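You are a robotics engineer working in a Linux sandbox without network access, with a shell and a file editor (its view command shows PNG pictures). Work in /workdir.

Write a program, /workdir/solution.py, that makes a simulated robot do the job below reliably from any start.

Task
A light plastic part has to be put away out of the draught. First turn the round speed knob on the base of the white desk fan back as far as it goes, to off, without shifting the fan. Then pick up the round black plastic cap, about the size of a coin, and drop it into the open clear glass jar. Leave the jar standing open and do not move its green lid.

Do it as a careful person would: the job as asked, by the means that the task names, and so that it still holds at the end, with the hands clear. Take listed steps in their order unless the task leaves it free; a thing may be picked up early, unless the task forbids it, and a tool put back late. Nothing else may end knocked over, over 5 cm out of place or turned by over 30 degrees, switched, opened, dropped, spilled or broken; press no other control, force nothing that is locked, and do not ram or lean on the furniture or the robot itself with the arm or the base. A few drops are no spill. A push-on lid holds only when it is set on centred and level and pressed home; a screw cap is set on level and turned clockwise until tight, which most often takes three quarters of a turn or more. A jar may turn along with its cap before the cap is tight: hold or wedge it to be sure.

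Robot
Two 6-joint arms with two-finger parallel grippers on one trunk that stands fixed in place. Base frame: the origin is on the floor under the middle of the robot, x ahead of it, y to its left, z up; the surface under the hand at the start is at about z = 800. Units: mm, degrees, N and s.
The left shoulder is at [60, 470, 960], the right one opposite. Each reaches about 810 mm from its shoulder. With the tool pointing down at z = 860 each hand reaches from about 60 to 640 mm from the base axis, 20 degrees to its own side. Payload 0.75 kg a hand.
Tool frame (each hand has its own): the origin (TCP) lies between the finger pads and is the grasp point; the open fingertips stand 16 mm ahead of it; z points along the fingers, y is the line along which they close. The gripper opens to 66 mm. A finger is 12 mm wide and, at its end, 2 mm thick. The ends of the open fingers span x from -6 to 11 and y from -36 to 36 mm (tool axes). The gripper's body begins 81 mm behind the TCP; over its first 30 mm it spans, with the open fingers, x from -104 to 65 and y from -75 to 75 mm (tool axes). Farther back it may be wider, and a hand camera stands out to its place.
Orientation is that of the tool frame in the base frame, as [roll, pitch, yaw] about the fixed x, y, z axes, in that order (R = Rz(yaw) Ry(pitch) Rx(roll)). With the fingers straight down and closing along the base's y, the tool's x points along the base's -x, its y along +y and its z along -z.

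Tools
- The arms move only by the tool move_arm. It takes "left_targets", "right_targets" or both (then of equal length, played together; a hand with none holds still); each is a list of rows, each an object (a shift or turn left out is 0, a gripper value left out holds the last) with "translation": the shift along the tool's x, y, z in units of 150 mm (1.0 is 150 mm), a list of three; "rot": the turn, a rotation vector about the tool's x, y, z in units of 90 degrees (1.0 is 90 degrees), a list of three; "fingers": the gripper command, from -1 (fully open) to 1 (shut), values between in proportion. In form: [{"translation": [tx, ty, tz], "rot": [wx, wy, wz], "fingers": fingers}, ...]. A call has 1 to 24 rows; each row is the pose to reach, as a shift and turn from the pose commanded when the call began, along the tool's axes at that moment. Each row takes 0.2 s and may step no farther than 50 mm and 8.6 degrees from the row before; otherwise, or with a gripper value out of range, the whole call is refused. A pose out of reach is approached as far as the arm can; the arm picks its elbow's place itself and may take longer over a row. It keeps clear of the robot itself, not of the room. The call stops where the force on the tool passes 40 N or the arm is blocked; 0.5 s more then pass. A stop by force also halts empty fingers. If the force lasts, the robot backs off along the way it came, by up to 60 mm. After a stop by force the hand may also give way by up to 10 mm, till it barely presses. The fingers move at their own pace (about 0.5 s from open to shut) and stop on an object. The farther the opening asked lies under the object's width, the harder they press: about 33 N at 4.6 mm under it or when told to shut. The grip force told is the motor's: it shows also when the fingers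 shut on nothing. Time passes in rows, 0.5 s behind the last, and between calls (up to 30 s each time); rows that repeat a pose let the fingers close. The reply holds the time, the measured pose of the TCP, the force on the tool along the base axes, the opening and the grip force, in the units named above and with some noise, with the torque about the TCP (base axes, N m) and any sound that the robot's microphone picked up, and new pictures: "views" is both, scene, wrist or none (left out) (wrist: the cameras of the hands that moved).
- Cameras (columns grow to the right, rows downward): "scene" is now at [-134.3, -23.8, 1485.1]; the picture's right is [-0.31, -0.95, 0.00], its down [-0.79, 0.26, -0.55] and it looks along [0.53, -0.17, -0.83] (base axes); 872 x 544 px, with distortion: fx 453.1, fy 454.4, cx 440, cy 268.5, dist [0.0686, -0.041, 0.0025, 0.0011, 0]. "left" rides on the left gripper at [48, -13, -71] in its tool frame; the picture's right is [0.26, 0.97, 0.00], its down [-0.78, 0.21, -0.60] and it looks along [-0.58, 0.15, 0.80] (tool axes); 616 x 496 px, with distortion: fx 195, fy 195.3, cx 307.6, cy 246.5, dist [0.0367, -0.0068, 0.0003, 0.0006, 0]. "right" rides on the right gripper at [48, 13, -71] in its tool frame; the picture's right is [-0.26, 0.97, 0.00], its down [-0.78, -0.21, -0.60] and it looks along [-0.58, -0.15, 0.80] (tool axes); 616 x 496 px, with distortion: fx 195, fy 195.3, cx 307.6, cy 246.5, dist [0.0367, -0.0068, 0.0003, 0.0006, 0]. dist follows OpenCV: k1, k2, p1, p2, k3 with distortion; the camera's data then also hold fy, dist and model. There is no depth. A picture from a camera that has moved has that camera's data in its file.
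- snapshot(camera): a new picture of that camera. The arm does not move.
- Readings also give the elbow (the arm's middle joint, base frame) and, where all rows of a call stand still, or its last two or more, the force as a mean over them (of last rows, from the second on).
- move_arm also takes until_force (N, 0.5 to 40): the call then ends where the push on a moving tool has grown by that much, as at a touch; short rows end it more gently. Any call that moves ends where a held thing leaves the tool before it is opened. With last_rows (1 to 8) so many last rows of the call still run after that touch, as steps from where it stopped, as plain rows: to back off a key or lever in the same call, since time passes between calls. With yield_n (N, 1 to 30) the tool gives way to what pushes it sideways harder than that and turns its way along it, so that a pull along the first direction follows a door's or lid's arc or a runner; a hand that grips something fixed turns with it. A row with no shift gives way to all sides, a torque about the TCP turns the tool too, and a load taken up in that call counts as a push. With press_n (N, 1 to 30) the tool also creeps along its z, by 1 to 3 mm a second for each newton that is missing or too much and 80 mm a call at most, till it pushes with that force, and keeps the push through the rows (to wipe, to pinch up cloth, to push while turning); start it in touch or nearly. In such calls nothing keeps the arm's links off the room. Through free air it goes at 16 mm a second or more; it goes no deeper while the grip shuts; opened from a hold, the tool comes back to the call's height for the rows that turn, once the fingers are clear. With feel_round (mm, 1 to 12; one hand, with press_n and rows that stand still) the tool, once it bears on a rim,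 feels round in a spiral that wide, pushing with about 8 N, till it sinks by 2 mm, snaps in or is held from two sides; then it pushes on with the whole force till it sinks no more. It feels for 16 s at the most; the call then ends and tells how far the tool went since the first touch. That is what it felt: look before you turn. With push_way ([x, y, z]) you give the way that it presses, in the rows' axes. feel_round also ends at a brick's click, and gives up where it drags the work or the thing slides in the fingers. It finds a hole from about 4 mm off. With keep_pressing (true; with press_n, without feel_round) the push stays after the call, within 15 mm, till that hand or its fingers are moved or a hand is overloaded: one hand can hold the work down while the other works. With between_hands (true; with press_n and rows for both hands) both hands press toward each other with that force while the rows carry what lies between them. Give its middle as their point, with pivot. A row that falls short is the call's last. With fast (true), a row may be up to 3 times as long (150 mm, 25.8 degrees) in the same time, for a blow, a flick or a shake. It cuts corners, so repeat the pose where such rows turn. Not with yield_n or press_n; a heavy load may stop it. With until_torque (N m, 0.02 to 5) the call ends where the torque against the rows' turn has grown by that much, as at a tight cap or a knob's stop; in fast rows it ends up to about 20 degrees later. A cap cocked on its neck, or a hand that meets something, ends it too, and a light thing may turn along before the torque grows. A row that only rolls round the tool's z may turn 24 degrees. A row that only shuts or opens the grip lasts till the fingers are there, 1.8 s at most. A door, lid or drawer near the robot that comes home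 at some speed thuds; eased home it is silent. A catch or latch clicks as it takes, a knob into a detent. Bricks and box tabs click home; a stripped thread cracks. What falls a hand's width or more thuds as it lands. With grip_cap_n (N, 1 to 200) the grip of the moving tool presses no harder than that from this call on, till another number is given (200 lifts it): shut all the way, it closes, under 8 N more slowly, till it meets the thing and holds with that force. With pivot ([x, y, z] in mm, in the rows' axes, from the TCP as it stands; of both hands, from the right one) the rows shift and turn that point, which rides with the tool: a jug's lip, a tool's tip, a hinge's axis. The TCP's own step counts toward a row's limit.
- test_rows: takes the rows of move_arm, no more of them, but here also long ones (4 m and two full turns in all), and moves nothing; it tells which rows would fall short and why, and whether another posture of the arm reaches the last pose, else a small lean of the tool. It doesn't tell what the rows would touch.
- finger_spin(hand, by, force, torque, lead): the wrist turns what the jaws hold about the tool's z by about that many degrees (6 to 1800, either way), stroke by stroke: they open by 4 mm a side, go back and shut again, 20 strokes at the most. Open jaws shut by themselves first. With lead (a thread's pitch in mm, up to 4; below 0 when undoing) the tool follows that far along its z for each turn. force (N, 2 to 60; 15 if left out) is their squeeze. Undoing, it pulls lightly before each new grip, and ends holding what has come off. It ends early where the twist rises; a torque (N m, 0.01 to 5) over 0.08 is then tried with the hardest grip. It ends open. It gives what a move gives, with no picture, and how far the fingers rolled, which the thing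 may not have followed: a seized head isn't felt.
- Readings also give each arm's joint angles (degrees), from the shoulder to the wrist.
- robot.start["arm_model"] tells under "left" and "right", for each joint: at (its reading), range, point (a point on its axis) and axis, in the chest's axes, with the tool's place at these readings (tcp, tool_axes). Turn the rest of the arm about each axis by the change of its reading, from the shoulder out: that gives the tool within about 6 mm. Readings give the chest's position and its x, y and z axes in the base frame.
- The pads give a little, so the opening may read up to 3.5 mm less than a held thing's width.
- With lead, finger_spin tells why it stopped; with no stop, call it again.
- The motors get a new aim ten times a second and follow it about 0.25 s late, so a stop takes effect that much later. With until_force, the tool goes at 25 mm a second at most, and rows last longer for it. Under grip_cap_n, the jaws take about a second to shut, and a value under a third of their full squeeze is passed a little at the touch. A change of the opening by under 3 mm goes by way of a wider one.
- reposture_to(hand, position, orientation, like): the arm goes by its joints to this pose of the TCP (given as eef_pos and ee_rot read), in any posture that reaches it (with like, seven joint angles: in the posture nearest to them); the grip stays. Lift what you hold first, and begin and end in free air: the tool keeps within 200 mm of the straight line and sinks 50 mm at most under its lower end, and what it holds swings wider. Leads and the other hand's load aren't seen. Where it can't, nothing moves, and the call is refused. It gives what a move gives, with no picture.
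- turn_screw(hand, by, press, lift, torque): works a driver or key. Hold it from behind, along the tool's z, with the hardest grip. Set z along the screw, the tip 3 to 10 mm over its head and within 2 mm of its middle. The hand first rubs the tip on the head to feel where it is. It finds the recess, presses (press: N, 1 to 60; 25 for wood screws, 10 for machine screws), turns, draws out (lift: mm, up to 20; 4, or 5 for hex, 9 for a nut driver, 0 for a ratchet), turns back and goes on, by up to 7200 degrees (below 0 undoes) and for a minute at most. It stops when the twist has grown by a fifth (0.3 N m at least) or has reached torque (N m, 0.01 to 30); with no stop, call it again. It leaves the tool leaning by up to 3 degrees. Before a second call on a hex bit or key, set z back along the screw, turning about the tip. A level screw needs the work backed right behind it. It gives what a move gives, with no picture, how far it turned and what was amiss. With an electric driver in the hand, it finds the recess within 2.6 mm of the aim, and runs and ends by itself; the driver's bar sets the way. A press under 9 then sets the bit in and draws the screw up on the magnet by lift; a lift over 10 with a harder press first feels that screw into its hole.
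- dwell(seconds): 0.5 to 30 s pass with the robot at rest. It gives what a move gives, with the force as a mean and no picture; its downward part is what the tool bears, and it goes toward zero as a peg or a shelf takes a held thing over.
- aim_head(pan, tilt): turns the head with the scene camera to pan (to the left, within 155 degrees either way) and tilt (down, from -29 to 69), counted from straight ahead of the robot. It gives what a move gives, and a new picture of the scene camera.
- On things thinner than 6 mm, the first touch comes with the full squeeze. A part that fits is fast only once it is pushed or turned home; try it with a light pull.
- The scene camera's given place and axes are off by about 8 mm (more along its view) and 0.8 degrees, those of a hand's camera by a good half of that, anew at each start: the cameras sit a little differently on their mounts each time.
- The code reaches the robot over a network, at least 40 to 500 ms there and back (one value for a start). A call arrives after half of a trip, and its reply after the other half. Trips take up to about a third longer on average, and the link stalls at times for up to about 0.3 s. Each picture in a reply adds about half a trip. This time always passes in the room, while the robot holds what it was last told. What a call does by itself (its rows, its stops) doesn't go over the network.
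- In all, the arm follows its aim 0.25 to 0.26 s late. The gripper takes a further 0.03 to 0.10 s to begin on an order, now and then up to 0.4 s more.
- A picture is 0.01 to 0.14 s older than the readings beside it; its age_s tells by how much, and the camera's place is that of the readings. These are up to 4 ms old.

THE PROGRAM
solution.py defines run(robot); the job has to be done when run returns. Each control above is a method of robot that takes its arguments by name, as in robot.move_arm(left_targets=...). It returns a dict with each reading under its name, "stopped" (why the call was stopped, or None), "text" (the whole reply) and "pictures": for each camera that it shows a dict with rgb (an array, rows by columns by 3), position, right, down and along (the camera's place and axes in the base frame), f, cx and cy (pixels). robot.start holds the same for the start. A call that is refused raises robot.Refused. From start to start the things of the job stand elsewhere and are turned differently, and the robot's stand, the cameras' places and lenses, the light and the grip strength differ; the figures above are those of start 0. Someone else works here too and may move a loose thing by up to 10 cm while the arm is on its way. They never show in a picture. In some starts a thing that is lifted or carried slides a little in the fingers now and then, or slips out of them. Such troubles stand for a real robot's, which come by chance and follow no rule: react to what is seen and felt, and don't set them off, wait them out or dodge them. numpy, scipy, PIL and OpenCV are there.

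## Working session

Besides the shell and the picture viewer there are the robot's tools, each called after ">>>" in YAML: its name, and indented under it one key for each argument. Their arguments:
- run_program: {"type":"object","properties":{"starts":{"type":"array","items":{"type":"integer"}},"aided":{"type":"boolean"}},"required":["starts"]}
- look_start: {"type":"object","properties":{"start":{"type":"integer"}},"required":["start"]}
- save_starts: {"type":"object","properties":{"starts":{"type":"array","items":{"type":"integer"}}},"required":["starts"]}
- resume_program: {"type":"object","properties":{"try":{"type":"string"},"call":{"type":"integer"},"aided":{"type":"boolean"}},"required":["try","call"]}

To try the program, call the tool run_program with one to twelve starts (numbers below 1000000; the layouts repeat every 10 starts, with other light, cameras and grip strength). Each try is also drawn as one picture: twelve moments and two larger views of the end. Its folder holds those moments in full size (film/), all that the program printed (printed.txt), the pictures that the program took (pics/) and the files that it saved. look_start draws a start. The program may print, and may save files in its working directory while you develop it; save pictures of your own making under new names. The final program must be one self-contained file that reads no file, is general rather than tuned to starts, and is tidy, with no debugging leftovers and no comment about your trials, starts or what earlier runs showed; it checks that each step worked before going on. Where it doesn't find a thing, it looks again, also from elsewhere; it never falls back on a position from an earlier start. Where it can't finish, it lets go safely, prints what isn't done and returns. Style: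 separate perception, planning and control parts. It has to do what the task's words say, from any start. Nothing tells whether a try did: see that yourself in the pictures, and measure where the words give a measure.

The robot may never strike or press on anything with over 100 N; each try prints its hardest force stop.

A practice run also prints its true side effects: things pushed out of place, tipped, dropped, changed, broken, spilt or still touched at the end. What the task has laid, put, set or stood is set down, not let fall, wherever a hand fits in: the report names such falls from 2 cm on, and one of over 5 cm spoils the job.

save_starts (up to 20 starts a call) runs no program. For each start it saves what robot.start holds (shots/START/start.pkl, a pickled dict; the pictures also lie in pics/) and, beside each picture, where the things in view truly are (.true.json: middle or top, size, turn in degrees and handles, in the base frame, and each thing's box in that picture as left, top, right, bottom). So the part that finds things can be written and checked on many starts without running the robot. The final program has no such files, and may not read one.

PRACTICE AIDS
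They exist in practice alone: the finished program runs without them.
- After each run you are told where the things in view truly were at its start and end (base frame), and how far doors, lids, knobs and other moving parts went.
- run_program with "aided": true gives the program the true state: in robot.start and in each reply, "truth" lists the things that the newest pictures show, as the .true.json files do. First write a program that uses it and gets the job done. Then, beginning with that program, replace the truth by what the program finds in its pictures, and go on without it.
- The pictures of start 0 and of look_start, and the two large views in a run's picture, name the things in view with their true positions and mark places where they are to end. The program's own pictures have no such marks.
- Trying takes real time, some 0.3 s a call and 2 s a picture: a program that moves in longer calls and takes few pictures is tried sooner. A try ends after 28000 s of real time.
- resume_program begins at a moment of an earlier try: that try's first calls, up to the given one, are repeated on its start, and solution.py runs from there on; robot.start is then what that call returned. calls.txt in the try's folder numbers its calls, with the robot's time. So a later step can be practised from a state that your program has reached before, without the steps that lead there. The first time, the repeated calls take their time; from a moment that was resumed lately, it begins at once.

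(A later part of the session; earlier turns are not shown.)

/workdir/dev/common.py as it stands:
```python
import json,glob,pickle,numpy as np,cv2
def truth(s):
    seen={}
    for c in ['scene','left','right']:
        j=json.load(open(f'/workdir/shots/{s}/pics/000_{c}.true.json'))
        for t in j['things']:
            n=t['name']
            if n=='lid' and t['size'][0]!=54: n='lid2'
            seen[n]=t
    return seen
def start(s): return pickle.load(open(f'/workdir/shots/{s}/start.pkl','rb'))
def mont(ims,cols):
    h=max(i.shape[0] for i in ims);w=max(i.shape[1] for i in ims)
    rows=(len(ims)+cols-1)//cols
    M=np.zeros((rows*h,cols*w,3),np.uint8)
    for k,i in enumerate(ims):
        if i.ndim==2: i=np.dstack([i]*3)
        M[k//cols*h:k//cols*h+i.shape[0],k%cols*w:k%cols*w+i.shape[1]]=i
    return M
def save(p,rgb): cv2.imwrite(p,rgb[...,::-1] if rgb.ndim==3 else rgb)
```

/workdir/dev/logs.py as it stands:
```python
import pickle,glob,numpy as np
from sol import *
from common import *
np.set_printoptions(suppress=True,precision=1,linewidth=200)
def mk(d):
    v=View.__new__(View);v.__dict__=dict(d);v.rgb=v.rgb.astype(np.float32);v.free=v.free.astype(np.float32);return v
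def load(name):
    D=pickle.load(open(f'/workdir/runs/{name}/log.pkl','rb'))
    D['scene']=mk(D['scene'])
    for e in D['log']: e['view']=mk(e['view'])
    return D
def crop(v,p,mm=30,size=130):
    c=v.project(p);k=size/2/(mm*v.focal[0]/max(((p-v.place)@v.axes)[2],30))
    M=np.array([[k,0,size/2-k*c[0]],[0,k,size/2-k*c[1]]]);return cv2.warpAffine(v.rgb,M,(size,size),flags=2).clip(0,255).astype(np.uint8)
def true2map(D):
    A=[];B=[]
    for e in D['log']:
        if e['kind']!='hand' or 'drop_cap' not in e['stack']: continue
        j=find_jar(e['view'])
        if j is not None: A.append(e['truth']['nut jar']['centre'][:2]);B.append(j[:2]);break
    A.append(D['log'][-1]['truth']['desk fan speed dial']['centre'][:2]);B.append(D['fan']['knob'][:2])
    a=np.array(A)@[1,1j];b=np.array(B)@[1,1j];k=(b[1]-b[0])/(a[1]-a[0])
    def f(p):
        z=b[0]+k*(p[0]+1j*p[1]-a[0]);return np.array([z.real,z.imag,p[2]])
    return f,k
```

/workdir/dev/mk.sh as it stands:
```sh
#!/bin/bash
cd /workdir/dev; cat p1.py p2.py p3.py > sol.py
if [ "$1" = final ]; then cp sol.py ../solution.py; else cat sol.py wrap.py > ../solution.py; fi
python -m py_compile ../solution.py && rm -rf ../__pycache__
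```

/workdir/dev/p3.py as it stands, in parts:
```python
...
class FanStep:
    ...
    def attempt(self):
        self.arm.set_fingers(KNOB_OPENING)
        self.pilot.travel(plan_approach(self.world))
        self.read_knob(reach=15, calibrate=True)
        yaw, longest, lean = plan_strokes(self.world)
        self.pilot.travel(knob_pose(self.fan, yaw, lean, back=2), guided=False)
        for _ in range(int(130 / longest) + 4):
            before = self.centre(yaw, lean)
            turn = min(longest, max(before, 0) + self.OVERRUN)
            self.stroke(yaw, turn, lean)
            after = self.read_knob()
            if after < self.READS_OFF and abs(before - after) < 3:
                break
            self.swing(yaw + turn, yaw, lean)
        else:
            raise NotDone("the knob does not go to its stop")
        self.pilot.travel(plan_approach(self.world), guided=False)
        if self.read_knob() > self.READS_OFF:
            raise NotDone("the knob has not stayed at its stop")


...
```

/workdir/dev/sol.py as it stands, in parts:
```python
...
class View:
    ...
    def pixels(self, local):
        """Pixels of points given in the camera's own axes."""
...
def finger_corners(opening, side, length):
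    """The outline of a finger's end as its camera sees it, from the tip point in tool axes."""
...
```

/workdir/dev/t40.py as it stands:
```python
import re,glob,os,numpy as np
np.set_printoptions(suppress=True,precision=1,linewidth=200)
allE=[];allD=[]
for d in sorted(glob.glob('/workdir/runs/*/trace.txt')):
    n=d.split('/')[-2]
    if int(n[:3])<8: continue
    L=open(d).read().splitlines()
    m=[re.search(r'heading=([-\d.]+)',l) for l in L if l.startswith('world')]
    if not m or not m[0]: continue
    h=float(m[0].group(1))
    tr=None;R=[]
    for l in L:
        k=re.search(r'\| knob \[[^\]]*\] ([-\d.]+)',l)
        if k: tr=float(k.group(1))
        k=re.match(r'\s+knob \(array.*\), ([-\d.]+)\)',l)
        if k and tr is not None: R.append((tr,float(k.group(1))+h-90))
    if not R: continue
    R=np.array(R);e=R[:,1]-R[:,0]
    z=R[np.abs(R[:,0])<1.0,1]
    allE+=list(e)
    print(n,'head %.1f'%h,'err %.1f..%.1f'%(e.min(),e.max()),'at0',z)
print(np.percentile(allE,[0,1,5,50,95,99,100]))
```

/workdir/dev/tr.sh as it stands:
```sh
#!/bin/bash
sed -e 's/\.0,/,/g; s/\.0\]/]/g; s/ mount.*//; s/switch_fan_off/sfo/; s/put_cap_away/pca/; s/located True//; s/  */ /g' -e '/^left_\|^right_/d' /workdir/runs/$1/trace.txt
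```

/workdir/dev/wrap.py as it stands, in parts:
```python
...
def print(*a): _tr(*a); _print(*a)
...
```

View /tmp/a.png

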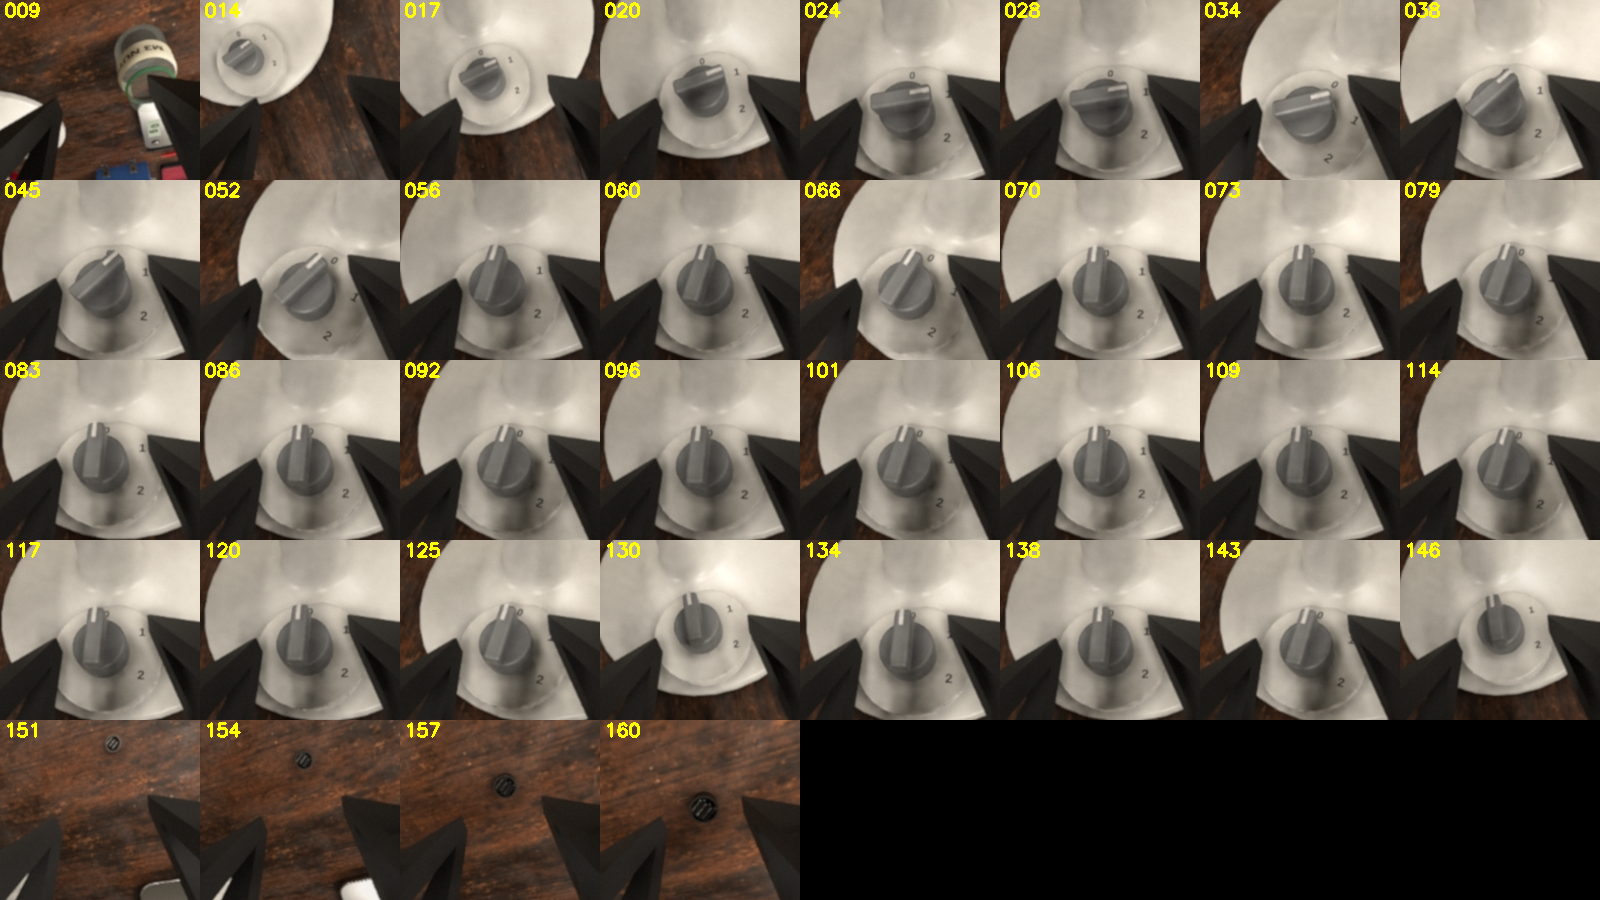

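View /tmp/m_024_start60.png

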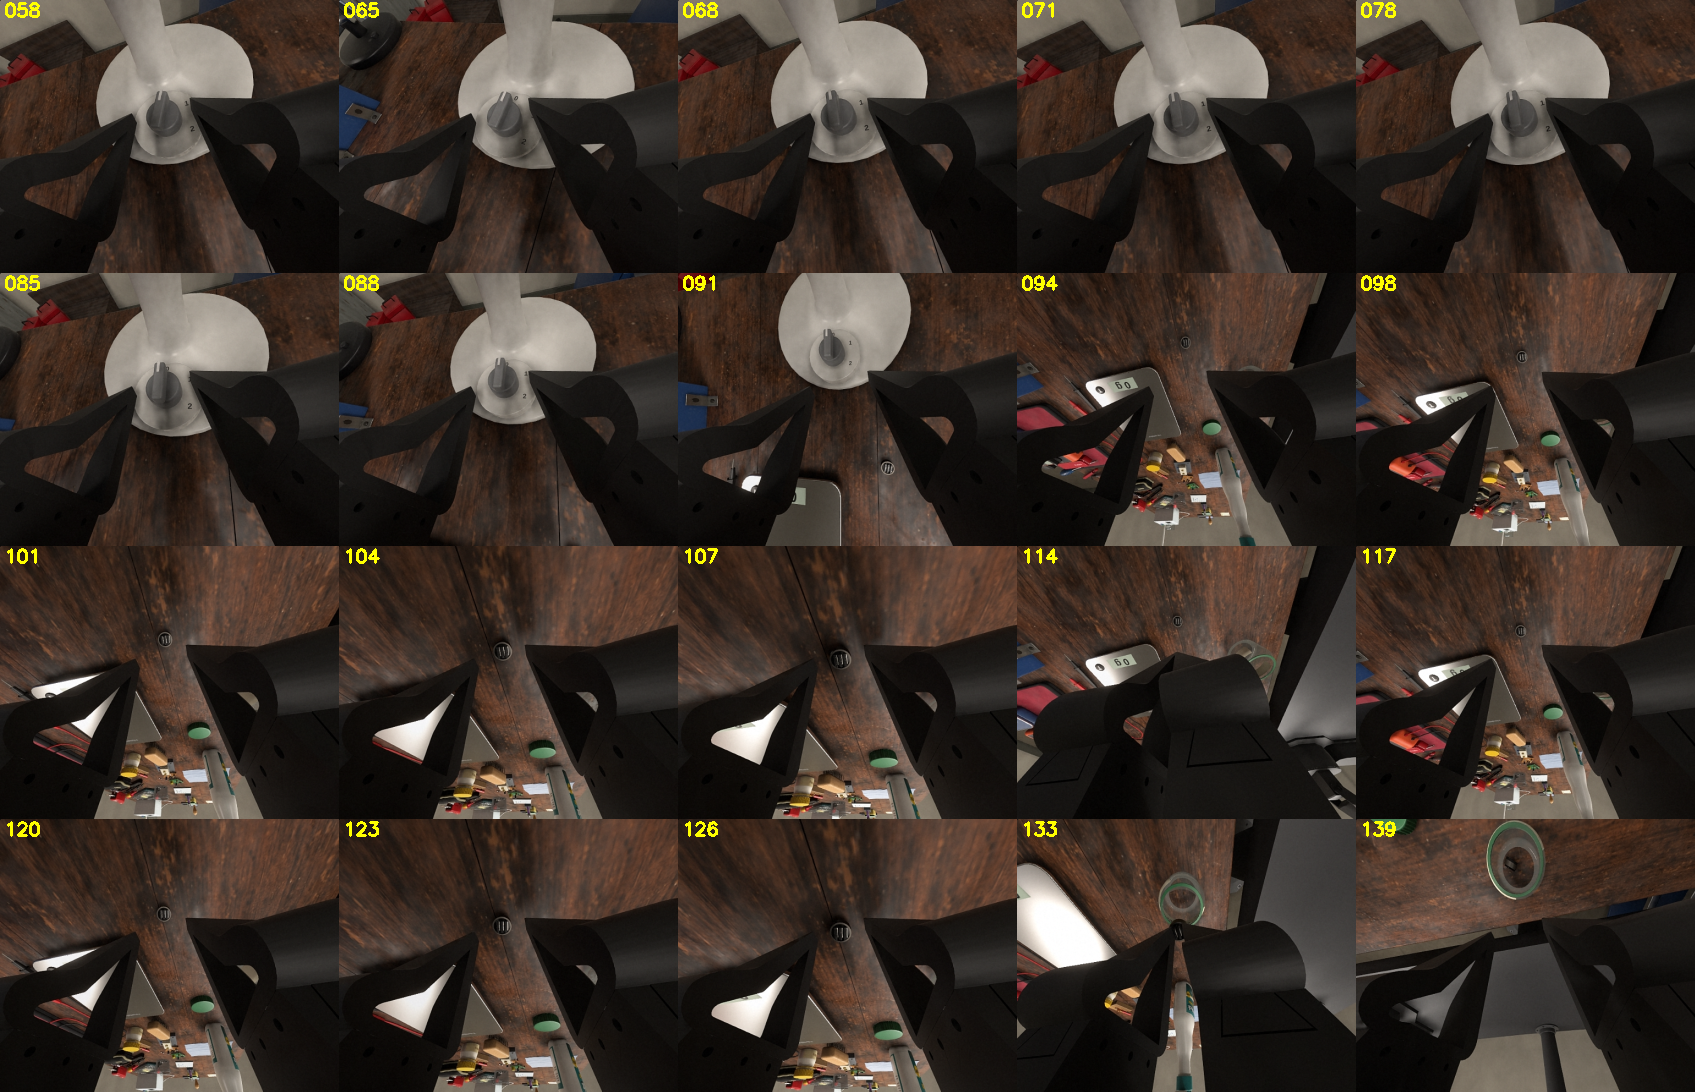

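```bash
cd /workdir/dev; cp ../solution.py good_024.py; ./mk.sh
```

```text
(no output)
```

>>> run_program:
  starts: [60,62,75]
  aided: true

```text
start 60: the program ran to its end; ended at 181 s after 99 calls; force stops 0; side effects: none; picture: runs/025_start60/film.png
truly, at the start (base frame, mm): desk fan speed dial middle [480.0, -260.0, 847.0], turned to 80.0 degrees (shut 0.0, open 120.0); hinge cap middle [407.0, -102.0, 805.0], turned 173.0 degrees; nut jar middle [293.0, -2.0, 844.0], turned 135.0 degrees; desk fan vanes middle [480.0, -288.0, 1065.0], turned to 18911.3 degrees (shut 0.0, open 180.0); lid middle [380.0, 130.0, 807.0], turned -90.0 degrees; desk fan middle [480.0, -330.0, 999.0], turned 180.0 degrees; spray bottle trigger middle [350.0, 339.0, 1025.0], turned to -0.0 degrees (shut 0.0, open 20.0); spray bottle middle [350.0, 302.0, 935.0], turned -90.0 degrees; kitchen scale middle [558.0, 30.0, 809.0], turned 0.0 degrees; cleaning brush middle [515.0, 220.0, 817.0], turned -78.0 degrees; kitchen scale tare button middle [613.0, -56.0, 819.0], slid to -0.0 (shut 0.0, open 2.0)
truly, at the end (base frame, mm): desk fan speed dial middle [480.0, -260.0, 847.0], turned to -0.0 degrees (shut 0.0, open 120.0); hinge cap middle [309.0, -12.0, 809.0], turned 137.0 degrees; nut jar middle [293.0, -2.0, 844.0], turned 135.0 degrees; spray bottle trigger middle [350.0, 339.0, 1025.0], turned to -0.0 degrees (shut 0.0, open 20.0); lid middle [380.0, 130.0, 807.0], turned -90.0 degrees; spray bottle middle [350.0, 302.0, 935.0], turned -90.0 degrees; desk fan vanes middle [480.0, -288.0, 1065.0], turned to 200361.7 degrees (shut 0.0, open 180.0); kitchen scale middle [558.0, 30.0, 809.0], turned 0.0 degrees; cleaning rag middle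 [373.0, 548.0, 801.0], its own corners [[266.0, 645.0, 801.0], [274.0, 447.0, 801.0], [473.0, 455.0, 801.0], [465.0, 652.0, 801.0]], 100% lying open; desk fan middle [480.0, -330.0, 999.0], turned -180.0 degrees; cleaning brush middle [515.0, 220.0, 817.0], turned -78.0 degrees; kitchen scale tare button middle [613.0, -56.0, 819.0], slid to -0.0 (shut 0.0, open 2.0)
truly, parts that move: desk fan speed dial turns from 0 (shut) to 120 (open) degrees: 80 at the start, -0 to 80.5 on the way, -0 at the end; desk fan vanes turns from 0 (shut) to 180 (open) degrees: 18911.3 at the start, 18911.3 to 200362 on the way, 200362 at the end; spray bottle trigger turns from 0 (shut) to 20 (open) degrees: -0 at the start, -0 to -0 on the way, -0 at the end; kitchen scale tare button slides from 0 (shut) to 2 (open) mm: -0 at the start, -0 to -0 on the way, -0 at the end; top right small parts cabinet drawer slides from 0 (shut) to 117 (open) mm: 0 at the start, 0 to 0 on the way, 0 at the end; middle right small parts cabinet drawer slides from 0 (shut) to 117 (open) mm: 0 at the start, 0 to 0 on the way, 0 at the end; bottom right small parts cabinet drawer slides from 0 (shut) to 117 (open) mm: 0 at the start, 0 to 0 on the way, 0 at the end; desk lamp switch slides from 0 (shut) to 2 (open) mm: -0 at the start, -0 to -0 on the way, -0 at the end
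The knob is at its stop, 1 mm from where it was first seen.
Trying again, because a move ended early (stopped in row 2 (right hand): the held thing left the tool; the commanded pose is now the measured one).
The cap lies in the jar.

start 62: the program ran to its end; ended at 202 s after 104 calls; force stops 0; side effects: none; picture: runs/025_start62/film.png
truly, at the start (base frame, mm): desk fan speed dial middle [480.0, -260.0, 847.0], turned to 80.0 degrees (shut 0.0, open 120.0); hinge cap middle [409.0, -166.0, 805.0], turned 172.0 degrees; nut jar middle [346.0, -53.0, 844.0], turned -65.0 degrees; desk fan vanes middle [480.0, -288.0, 1065.0], turned to 18354.9 degrees (shut 0.0, open 180.0); lid middle [380.0, 130.0, 807.0], turned -90.0 degrees; desk fan middle [480.0, -330.0, 999.0], turned 180.0 degrees; spray bottle middle [350.0, 302.0, 935.0], turned -90.0 degrees; kitchen scale middle [558.0, 30.0, 809.0], turned 0.0 degrees; cleaning brush middle [515.0, 220.0, 817.0], turned -78.0 degrees; kitchen scale tare button middle [613.0, -56.0, 819.0], slid to -0.0 (shut 0.0, open 2.0)
truly, at the end (base frame, mm): desk fan speed dial middle [480.0, -260.0, 847.0], turned to -0.0 degrees (shut 0.0, open 120.0); hinge cap middle [363.0, -44.0, 812.0], turned 6.0 degrees; nut jar middle [346.0, -53.0, 844.0], turned -65.0 degrees; spray bottle trigger middle [350.0, 339.0, 1025.0], turned to -0.0 degrees (shut 0.0, open 20.0); lid middle [380.0, 130.0, 807.0], turned -90.0 degrees; desk fan vanes middle [480.0, -288.0, 1065.0], turned to 214478.9 degrees (shut 0.0, open 180.0); kitchen scale middle [558.0, 30.0, 809.0], turned 0.0 degrees; spray bottle middle [350.0, 302.0, 935.0], turned -90.0 degrees; desk fan middle [480.0, -330.0, 999.0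], turned -180.0 degrees; kitchen scale tare button middle [613.0, -56.0, 819.0], slid to -0.0 (shut 0.0, open 2.0); cleaning brush middle [515.0, 220.0, 817.0], turned -78.0 degrees; cleaning rag middle [373.0, 548.0, 801.0], its own corners [[266.0, 645.0, 801.0], [274.0, 447.0, 801.0], [473.0, 455.0, 801.0], [465.0, 652.0, 801.0]], 100% lying open; test probe middle [677.0, -47.0, 806.0], turned -95.0 degrees
truly, parts that move: desk fan speed dial turns from 0 (shut) to 120 (open) degrees: 80 at the start, -0 to 80.5 on the way, -0 at the end; desk fan vanes turns from 0 (shut) to 180 (open) degrees: 18354.9 at the start, 18354.9 to 214479 on the way, 214479 at the end; kitchen scale tare button slides from 0 (shut) to 2 (open) mm: -0 at the start, -0 to -0 on the way, -0 at the end; spray bottle trigger turns from 0 (shut) to 20 (open) degrees: -0 at the start, -0 to -0 on the way, -0 at the end; top right small parts cabinet drawer slides from 0 (shut) to 117 (open) mm: 0 at the start, 0 to 0 on the way, 0 at the end; middle right small parts cabinet drawer slides from 0 (shut) to 117 (open) mm: 0 at the start, 0 to 0 on the way, 0 at the end; bottom right small parts cabinet drawer slides from 0 (shut) to 117 (open) mm: 0 at the start, 0 to 0 on the way, 0 at the end; desk lamp switch slides from 0 (shut) to 2 (open) mm: -0 at the start, -0 to -0 on the way, -0 at the end
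The knob is at its stop, 0 mm from where it was first seen.
The cap lies in the jar.

start 75: the program ran to its end; ended at 226 s after 131 calls; force stops 0; side effects: none; picture: runs/025_start75/film.png
truly, at the start (base frame, mm): desk fan speed dial middle [530.0, -310.0, 847.0], turned to 80.0 degrees (shut 0.0, open 120.0); hinge cap middle [342.0, -127.0, 805.0], turned -144.0 degrees; nut jar middle [433.0, -111.0, 844.0], turned -69.0 degrees; spray bottle trigger middle [400.0, 289.0, 1025.0], turned to -0.0 degrees (shut 0.0, open 20.0); desk fan vanes middle [530.0, -338.0, 1065.0], turned to 17064.8 degrees (shut 0.0, open 180.0); desk fan middle [530.0, -380.0, 999.0], turned 180.0 degrees; spray bottle middle [400.0, 253.0, 935.0], turned -90.0 degrees; cleaning rag middle [423.0, 498.0, 801.0], its own corners [[316.0, 595.0, 801.0], [324.0, 397.0, 801.0], [523.0, 405.0, 801.0], [515.0, 602.0, 801.0]], 100% lying open; lamp driver board middle [575.0, 540.0, 809.0], turned -71.0 degrees; radio board middle [585.0, 435.0, 809.0], turned -114.0 degrees
truly, at the end (base frame, mm): desk fan speed dial middle [529.0, -310.0, 847.0], turned to -0.0 degrees (shut 0.0, open 120.0); hinge cap middle [449.0, -115.0, 809.0], turned -110.0 degrees; nut jar middle [433.0, -111.0, 844.0], turned -69.0 degrees; desk fan vanes middle [529.0, -338.0, 1065.0], turned to 202529.7 degrees (shut 0.0, open 180.0); spray bottle trigger middle [400.0, 289.0, 1025.0], turned to -0.0 degrees (shut 0.0, open 20.0); desk fan middle [529.0, -380.0, 999.0], turned -179.0 degrees; kitchen scale middle [608.0, -20.0, 809.0], turned 0.0 degrees; kitchen scale tare button middle [663.0, -106.0, 819.0], slid to -0.0 (shut 0.0, open 2.0); lid middle [430.0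, 80.0, 807.0], turned -90.0 degrees; test probe middle [727.0, -97.0, 806.0], turned -95.0 degrees; spray bottle middle [400.0, 253.0, 935.0], turned -90.0 degrees; cleaning rag middle [423.0, 498.0, 801.0], its own corners [[316.0, 595.0, 801.0], [324.0, 397.0, 801.0], [523.0, 405.0, 801.0], [515.0, 602.0, 801.0]], 100% lying open; cleaning brush middle [565.0, 170.0, 817.0], turned -78.0 degrees; test probe middle [766.0, -57.0, 806.0], turned -86.0 degrees; spares drawer middle [473.0, 80.0, 680.0], slid to 0.0 (shut 0.0, open 300.0); top right small parts cabinet drawer middle [868.0, -205.0, 960.0], slid to 0.0 (shut 0.0, open 117.0)
truly, parts that move: desk fan speed dial turns from 0 (shut) to 120 (open) degrees: 80 at the start, -0 to 80 on the way, -0 at the end; spray bottle trigger turns from 0 (shut) to 20 (open) degrees: -0 at the start, -0 to -0 on the way, -0 at the end; desk fan vanes turns from 0 (shut) to 180 (open) degrees: 17064.8 at the start, 17064.8 to 202530 on the way, 202530 at the end; kitchen scale tare button slides from 0 (shut) to 2 (open) mm: -0 at the start, -0 to -0 on the way, -0 at the end; spares drawer slides from 0 (shut) to 300 (open) mm: 0 at the start, 0 to 0 on the way, 0 at the end; top right small parts cabinet drawer slides from 0 (shut) to 117 (open) mm: 0 at the start, 0 to 0 on the way, 0 at the end; middle right small parts cabinet drawer slides from 0 (shut) to 117 (open) mm: 0 at the start, 0 to 0 on the way, 0 at the end; bottom right small parts cabinet drawer slides from 0 (shut) to 117 (open) mm: 0 at the start, 0 to 0 on the way, 0 at the end
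The knob is at its stop, 1 mm from where it was first seen.
The cap lies in the jar.
```

```bash
cd /workdir/dev; python t40.py | tail -4; for s in 60 62; do echo == $s; grep -m3 "mount" ../runs/025_start$s/trace.txt | sed 's/.*offset/offset/' | tail -1;  ./tr.sh 025_start$s | grep -E "pick|drop|Trying|^ look|^ cap" | sed -e 's/| knob.* cap/cap/; s/ jar \[.*//; s/attempt>//; s/>move>lead>follow//; s/ offset.*//' | tail -26 | cut -c1-200; done
```

```text
025_start60 head 91.9 err 1.6..8.6 at0 [5.4 1.9 2.4 2.4 4.9]
025_start62 head 92.0 err 0.6..3.0 at0 [2.  1.  2.  2.5 1.5 2. ]
025_start75 head 92.0 err -2.8..4.5 at0 [-1.   1.5 -2.5  0.5  1.  -2.5  1.  -2.5  0.5 -2.   2.5]
[-16.9  -2.5   0.    2.    4.5   8.2  12.1]
== 60
offset [ -3.5 -10.4  -2.5] twist [-0.3  2.7 -0.5] mount [ 39.8  16.5 -72.8]
 look 40 pose [ 405.5 -108.9 859.1 91.1 -0.1]
79 t=None pick>confirm_cap>look>look_from_head 0 None w None None F None cap [407, -102, 805] 0
 cap [ 405.6 -108.3] 0.82 2.07
80 t=142.0 pick>settle 4 [407.3, -95.5, 838.9] w 44.3 0.1 F [2.4, 4.3, 5.2] cap [407, -102, 805] 0
81 t=142.9 pick>confirm_cap>look>look>picture 1 [407, -96, 838] w 44.3 0.0 F [3.4, 4, 1.7] cap [407, -102, 805] 0
 look 42 pose [ 406.2 -108.6 818.7 91.2 -0.2]
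82 t=None pick>confirm_cap>look>look_from_head 0 None w None None F None cap [407, -102, 805] 0
 cap [ 405.6 -108.3] 0.78 1.93
83 t=146.0 pick>settle 2 [406.7, -95.6, 823.4] w 44.3 0.0 F [3.1, 3.3, 4.6] cap [407, -102, 805] 0
84 t=146.9 pick>settle 1 [406.7, -95.8, 821.5] w 44.3 0.1 F [3.4, 1.7, 4.3] cap [407, -102, 805] 0
85 t=147.9 pick>confirm_cap>look>look>picture 1 [406, -96.7, 821.2] w 44.3 0.1 F [-4.6, -4.6, 2.6] cap [407, -102, 805] 0
 look 44 pose [ 405.2 -109. 802. 91.5 0.3]
86 t=None pick>confirm_cap>look>look_from_head 0 None w None None F None cap [407, -102, 805] 0
 cap [ 405.6 -108.3] 0.74 1.70
87 t=152.7 pick>set_fingers 2 [406.2, -96.4, 820.9] w 16.6 4.5 F [-4.5, -5.5, 1.2] cap [407, -102, 805] 1
88 t=153.8 pick>set_fingers 2 [406.2, -96.3, 820.9] w 16.2 17.6 F [-5, -5.2, 1.4] cap [407, -102, 805] 1
89 t=156.5 pick>settle 10 [405, -97, 933.5] w 16.2 17.6 F [-2.2, -1.3, -9.1] cap [406, -103, 918] 0
90 t=158.7 drop>travel 7 [293, 3.9, 946.6] w 9.4 17.3 F [-10.6, -22.4, -4.9] cap [296, -3, 925] 13
91 t=159.8 drop>look>look>picture 1 [292.6, 4.6, 947.8] w 9.4 17.2 F [2.3, 5.2, 3] cap [295, -2, 926] 13
 look 46 pose [295.8 -8. 927.4 93.2 0.8]
92 t=161.9 drop>settle 2 [290.3, 4.7, 924.1] w 9.4 17.9 F [10.6, 22.8, 1.3] cap [293, -2, 903] 12
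93 t=162.8 drop>look>look>picture 1 [290.2, 4.5, 923.7] w 9.4 18.1 F [1, 4, -3.9] cap [293, -2, 902] 12
 look 47 pose [294. -7.7 904.6 93.3 -0.2]
94 t=165.5 drop>settle 2 [290.3, 5.1, 912.6] w 0.0 5.0 F [-3.7, -6, -1.6] stopped in row 2 (right hand): the held thing left the tool; the commanded pose is now the measured one cap [309, -12, 809] 0
Trying again, because a move ended early (stopped in row 2 (right hand): the held thing left the tool; the commanded pose is now the measured one).
 look 48 pose [246.1 1.8 919. 183.4 0.9]
== 62
offset [-9.3 -0.4 -4.4] twist [1.6 4.9 2.5] mount [ 47.5  13.  -70.3]
 cap [ 401.2 -163.7] 0.73 2.08
84 t=161.8 pick>settle 4 [408.4, -160.4, 834.4] w 44.5 0.0 F [4.1, 3.3, 5.8] cap [409, -166, 805] 0
85 t=162.8 pick>confirm_cap>look>look>picture 1 [408.3, -160.4, 833.9] w 44.5 0.0 F [-4.3, -4.1, 0.5] cap [409, -166, 805] 0
 look 39 pose [ 399.4 -164.2 817.3 87. 5.1]
86 t=None pick>confirm_cap>look>look_from_head 0 None w None None F None cap [409, -166, 805] 0
 cap [ 401.2 -163.7] 0.70 1.90
87 t=166.2 pick>settle 2 [409.9, -160.7, 820.2] w 44.5 0.0 F [3.8, 4.2, 5.2] cap [409, -166, 805] 0
88 t=167.1 pick>confirm_cap>look>look>picture 1 [408.7, -161.9, 819.3] w 44.5 0.1 F [-6, -5.4, 2.1] cap [409, -166, 805] 0
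 look 41 pose [ 399.7 -165.8 802.7 86.8 5.4]
89 t=None pick>confirm_cap>look>look_from_head 0 None w None None F None cap [409, -166, 805] 0
 cap [ 401.2 -163.7] 0.61 1.96
90 t=173.0 pick>set_fingers 2 [408.8, -161.5, 819] w 16.6 6.3 F [-10.7, -10.5, 0.4] cap [408, -166, 805] 0
91 t=174.1 pick>set_fingers 2 [408.7, -161.1, 818.8] w 16.2 17.2 F [-2.8, -1.7, 1.6] cap [408, -166, 805] 0
92 t=177.0 pick>settle 10 [408.7, -162.9, 930.9] w 16.2 17.6 F [-2.7, -2, -9.8] cap [407, -167, 917] 1
93 t=179.2 drop>travel 7 [344.2, -51.2, 944.2] w 16.2 17.3 F [-11, -17.7, -4] cap [343, -55, 931] 4
94 t=180.2 drop>look>look>picture 1 [344, -50.3, 944.3] w 16.2 17.6 F [-3, -5, -0.4] cap [343, -54, 931] 4
 look 43 pose [334.1 -53.8 927.9 87.8 1. ]
95 t=182.6 drop>settle 2 [345.9, -48.2, 922.4] w 16.2 17.1 F [1.7, 5.3, 6.6] cap [345, -52, 909] 5
96 t=183.6 drop>look>look>picture 1 [346.1, -48.8, 921.8] w 16.2 17.2 F [-2.3, -1.6, 0.6] cap [346, -52, 908] 5
 look 44 pose [336.5 -51.9 905.2 86.4 -0.2]
97 t=185.9 drop>settle 2 [346.6, -49.7, 910.6] w 16.2 17.4 F [4, 4.5, 6.3] cap [346, -53, 897] 5
98 t=186.9 drop>look>look>picture 1 [346.6, -49.5, 909.4] w 16.2 17.3 F [5.7, 8.9, 5.1] cap [346, -53, 896] 5
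 look 45 pose [336.8 -53.1 892.7 86.4 -0.1]
99 t=189.4 drop>set_fingers 2 [346.2, -49.8, 908.7] w 27.2 0.1 F [-0.7, -1.7, 0.7] thud cap [359, -45, 813] 90
100 t=190.9 drop 3 [345.2, -50.8, 936.1] w 27.2 0.0 F [-1, -2.8, -9.3] cap [363, -44, 812] 90
 look 46 pose [300.9 -20. 915.9 154.6 0.5]
```

```bash
cd /workdir/dev; cat > t43.py <<'E'
from logs import *
import glob
ims=[]
for r,idx in (('025_start60',(0,44,46)),('025_start62',(0,41,43))):
    D=load(r)
    for i in idx:
        e=D['log'][i];v=e['view']
        mount=D['log'][idx[-1]]['mount']
        ma=e['frame'][1].T@v.axes
        im=(255*(v.rgb/255)**0.55).astype(np.uint8)
        k=3;im=cv2.resize(im,None,fx=k,fy=k,interpolation=cv2.INTER_CUBIC)
        for side in (-1,1):
            c=v.pixels((finger_corners(e['opening'],side,30)-mount)@ma)
            cv2.polylines(im,[((c+.5)*k-.5).round().astype(np.int32)],False,(0,255,0),1)
        ims.append(im[150*k:310*k,210*k:410*k])
save('/tmp/a.png',mont(ims,3))
import re
for t in sorted(glob.glob('/workdir/runs/*/trace.txt')):
    if int(t.split('/')[-2][:3])<9: continue
    m=re.findall(r'mount (\[.*\])',open(t).read())
    if m: print(t.split('/')[-2],m[-1],end='; ')
E
python t43.py
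```

```text
009_start20 [ 54.8  16.  -75.5]; 009_start22 [ 51.8  17.8 -76.5]; 009_start23 [ 43.2  13.3 -68.3]; 009_start24 [ 43.7  14.7 -69.2]; 009_start25 [ 53.5  14.5 -76.2]; 009_start26 [ 50.   12.7 -73. ]; 009_start28 [ 51.5  13.5 -75. ]; 011_start30 [ 40.2  14.8 -66.3]; 011_start32 [ 47.7  13.8 -71.7]; 011_start35 [ 45.8  11.7 -71. ]; 011_start36 [ 48.   12.3 -67. ]; 011_start38 [ 45.5  16.8 -75.8]; 012_start31 [ 46.7  10.3 -70.3]; 012_start32 [ 47.7  14.  -71.5]; 012_start33 [ 46.   12.3 -72.2]; 012_start34 [ 56.7  12.8 -78. ]; 012_start36 [ 48.   12.3 -67. ]; 012_start39 [ 44.   16.5 -69.5]; 013_start31 [ 46.8  10.2 -70.5]; 013_start33 [ 46.2  12.3 -72.3]; 013_start39 [ 43.8  16.5 -69.3]; 013_start41 [ 50.7  11.8 -69.7]; 013_start45 [ 46.5  12.  -72.7]; 014_start40 [ 44.8  15.8 -76.5]; 014_start42 [ 34.2   9.8 -55.5]; 014_start43 [ 49.3  12.3 -79.5]; 014_start44 [ 48.3   7.2 -74.7]; 014_start46 [ 47.   13.2 -74.5]; 014_start48 [ 47.2   9.2 -65.2]; 014_start49 [ 45.2  13.7 -71.5]; 014_start55 [ 47.2  16.8 -64.8]; 016_start48 [ 47.    9.2 -65. ]; 017_start43 [ 49.5  12.3 -79.3]; 017_start48 [ 47.    9.2 -65. ]; 018_start41 [ 50.7  11.8 -69.8]; 018_start43 [ 48.7  12.  -78.8]; 018_start48 [ 47.    9.2 -65. ]; 018_start7 [ 49.2  11.7 -70. ]; 022_start71 [ 47.3  10.  -68.5]; 025_start60 [ 39.8  17.  -73. ]; 025_start62 [ 47.5  13.2 -70.3]; 025_start75 [ 52.5  13.2 -81.3]; 
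```

View /tmp/a.png

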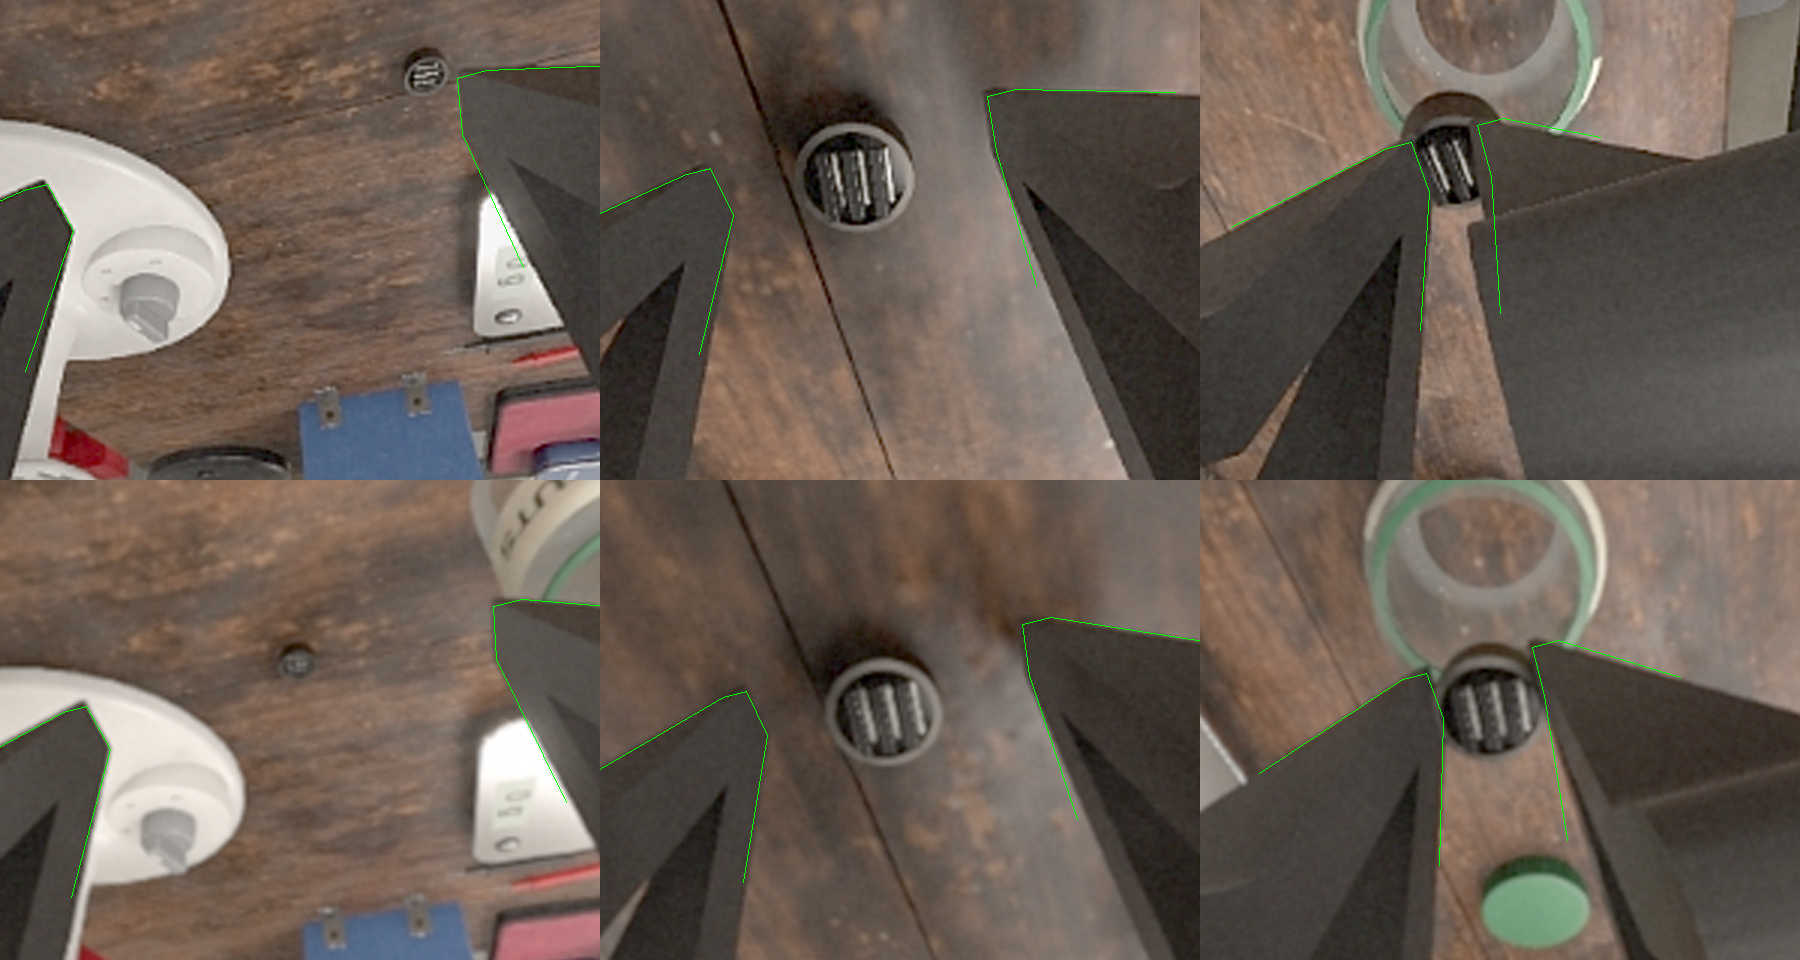

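```bash
cd /workdir/dev; python - <<'E'
s=open('p3.py').read()
a="if after < self.READS_OFF and abs(before - after) < 3:"
assert s.count(a)==1
s=s.replace(a,"if after < self.READS_OFF and abs(before - after) < self.OVERRUN / 2:")
open('p3.py','w').write(s)
E
./mk.sh final; awk 'length>100' ../solution.py; grep -nE "open\(|pickle|truth|DEV|trace|start [0-9]" ../solution.py; diff good_024.py ../solution.py
```

```text
667:    def in_the_open(self, point, eye):
957:        self.offset, self.twist = np.zeros(3), np.eye(3)    # from the readings to the truth
1212:                if self.world.in_the_open(cap, view.place)]
1185c1185
<             if after < self.READS_OFF and abs(before - after) < 3:
---
>             if after < self.READS_OFF and abs(before - after) < self.OVERRUN / 2:
```

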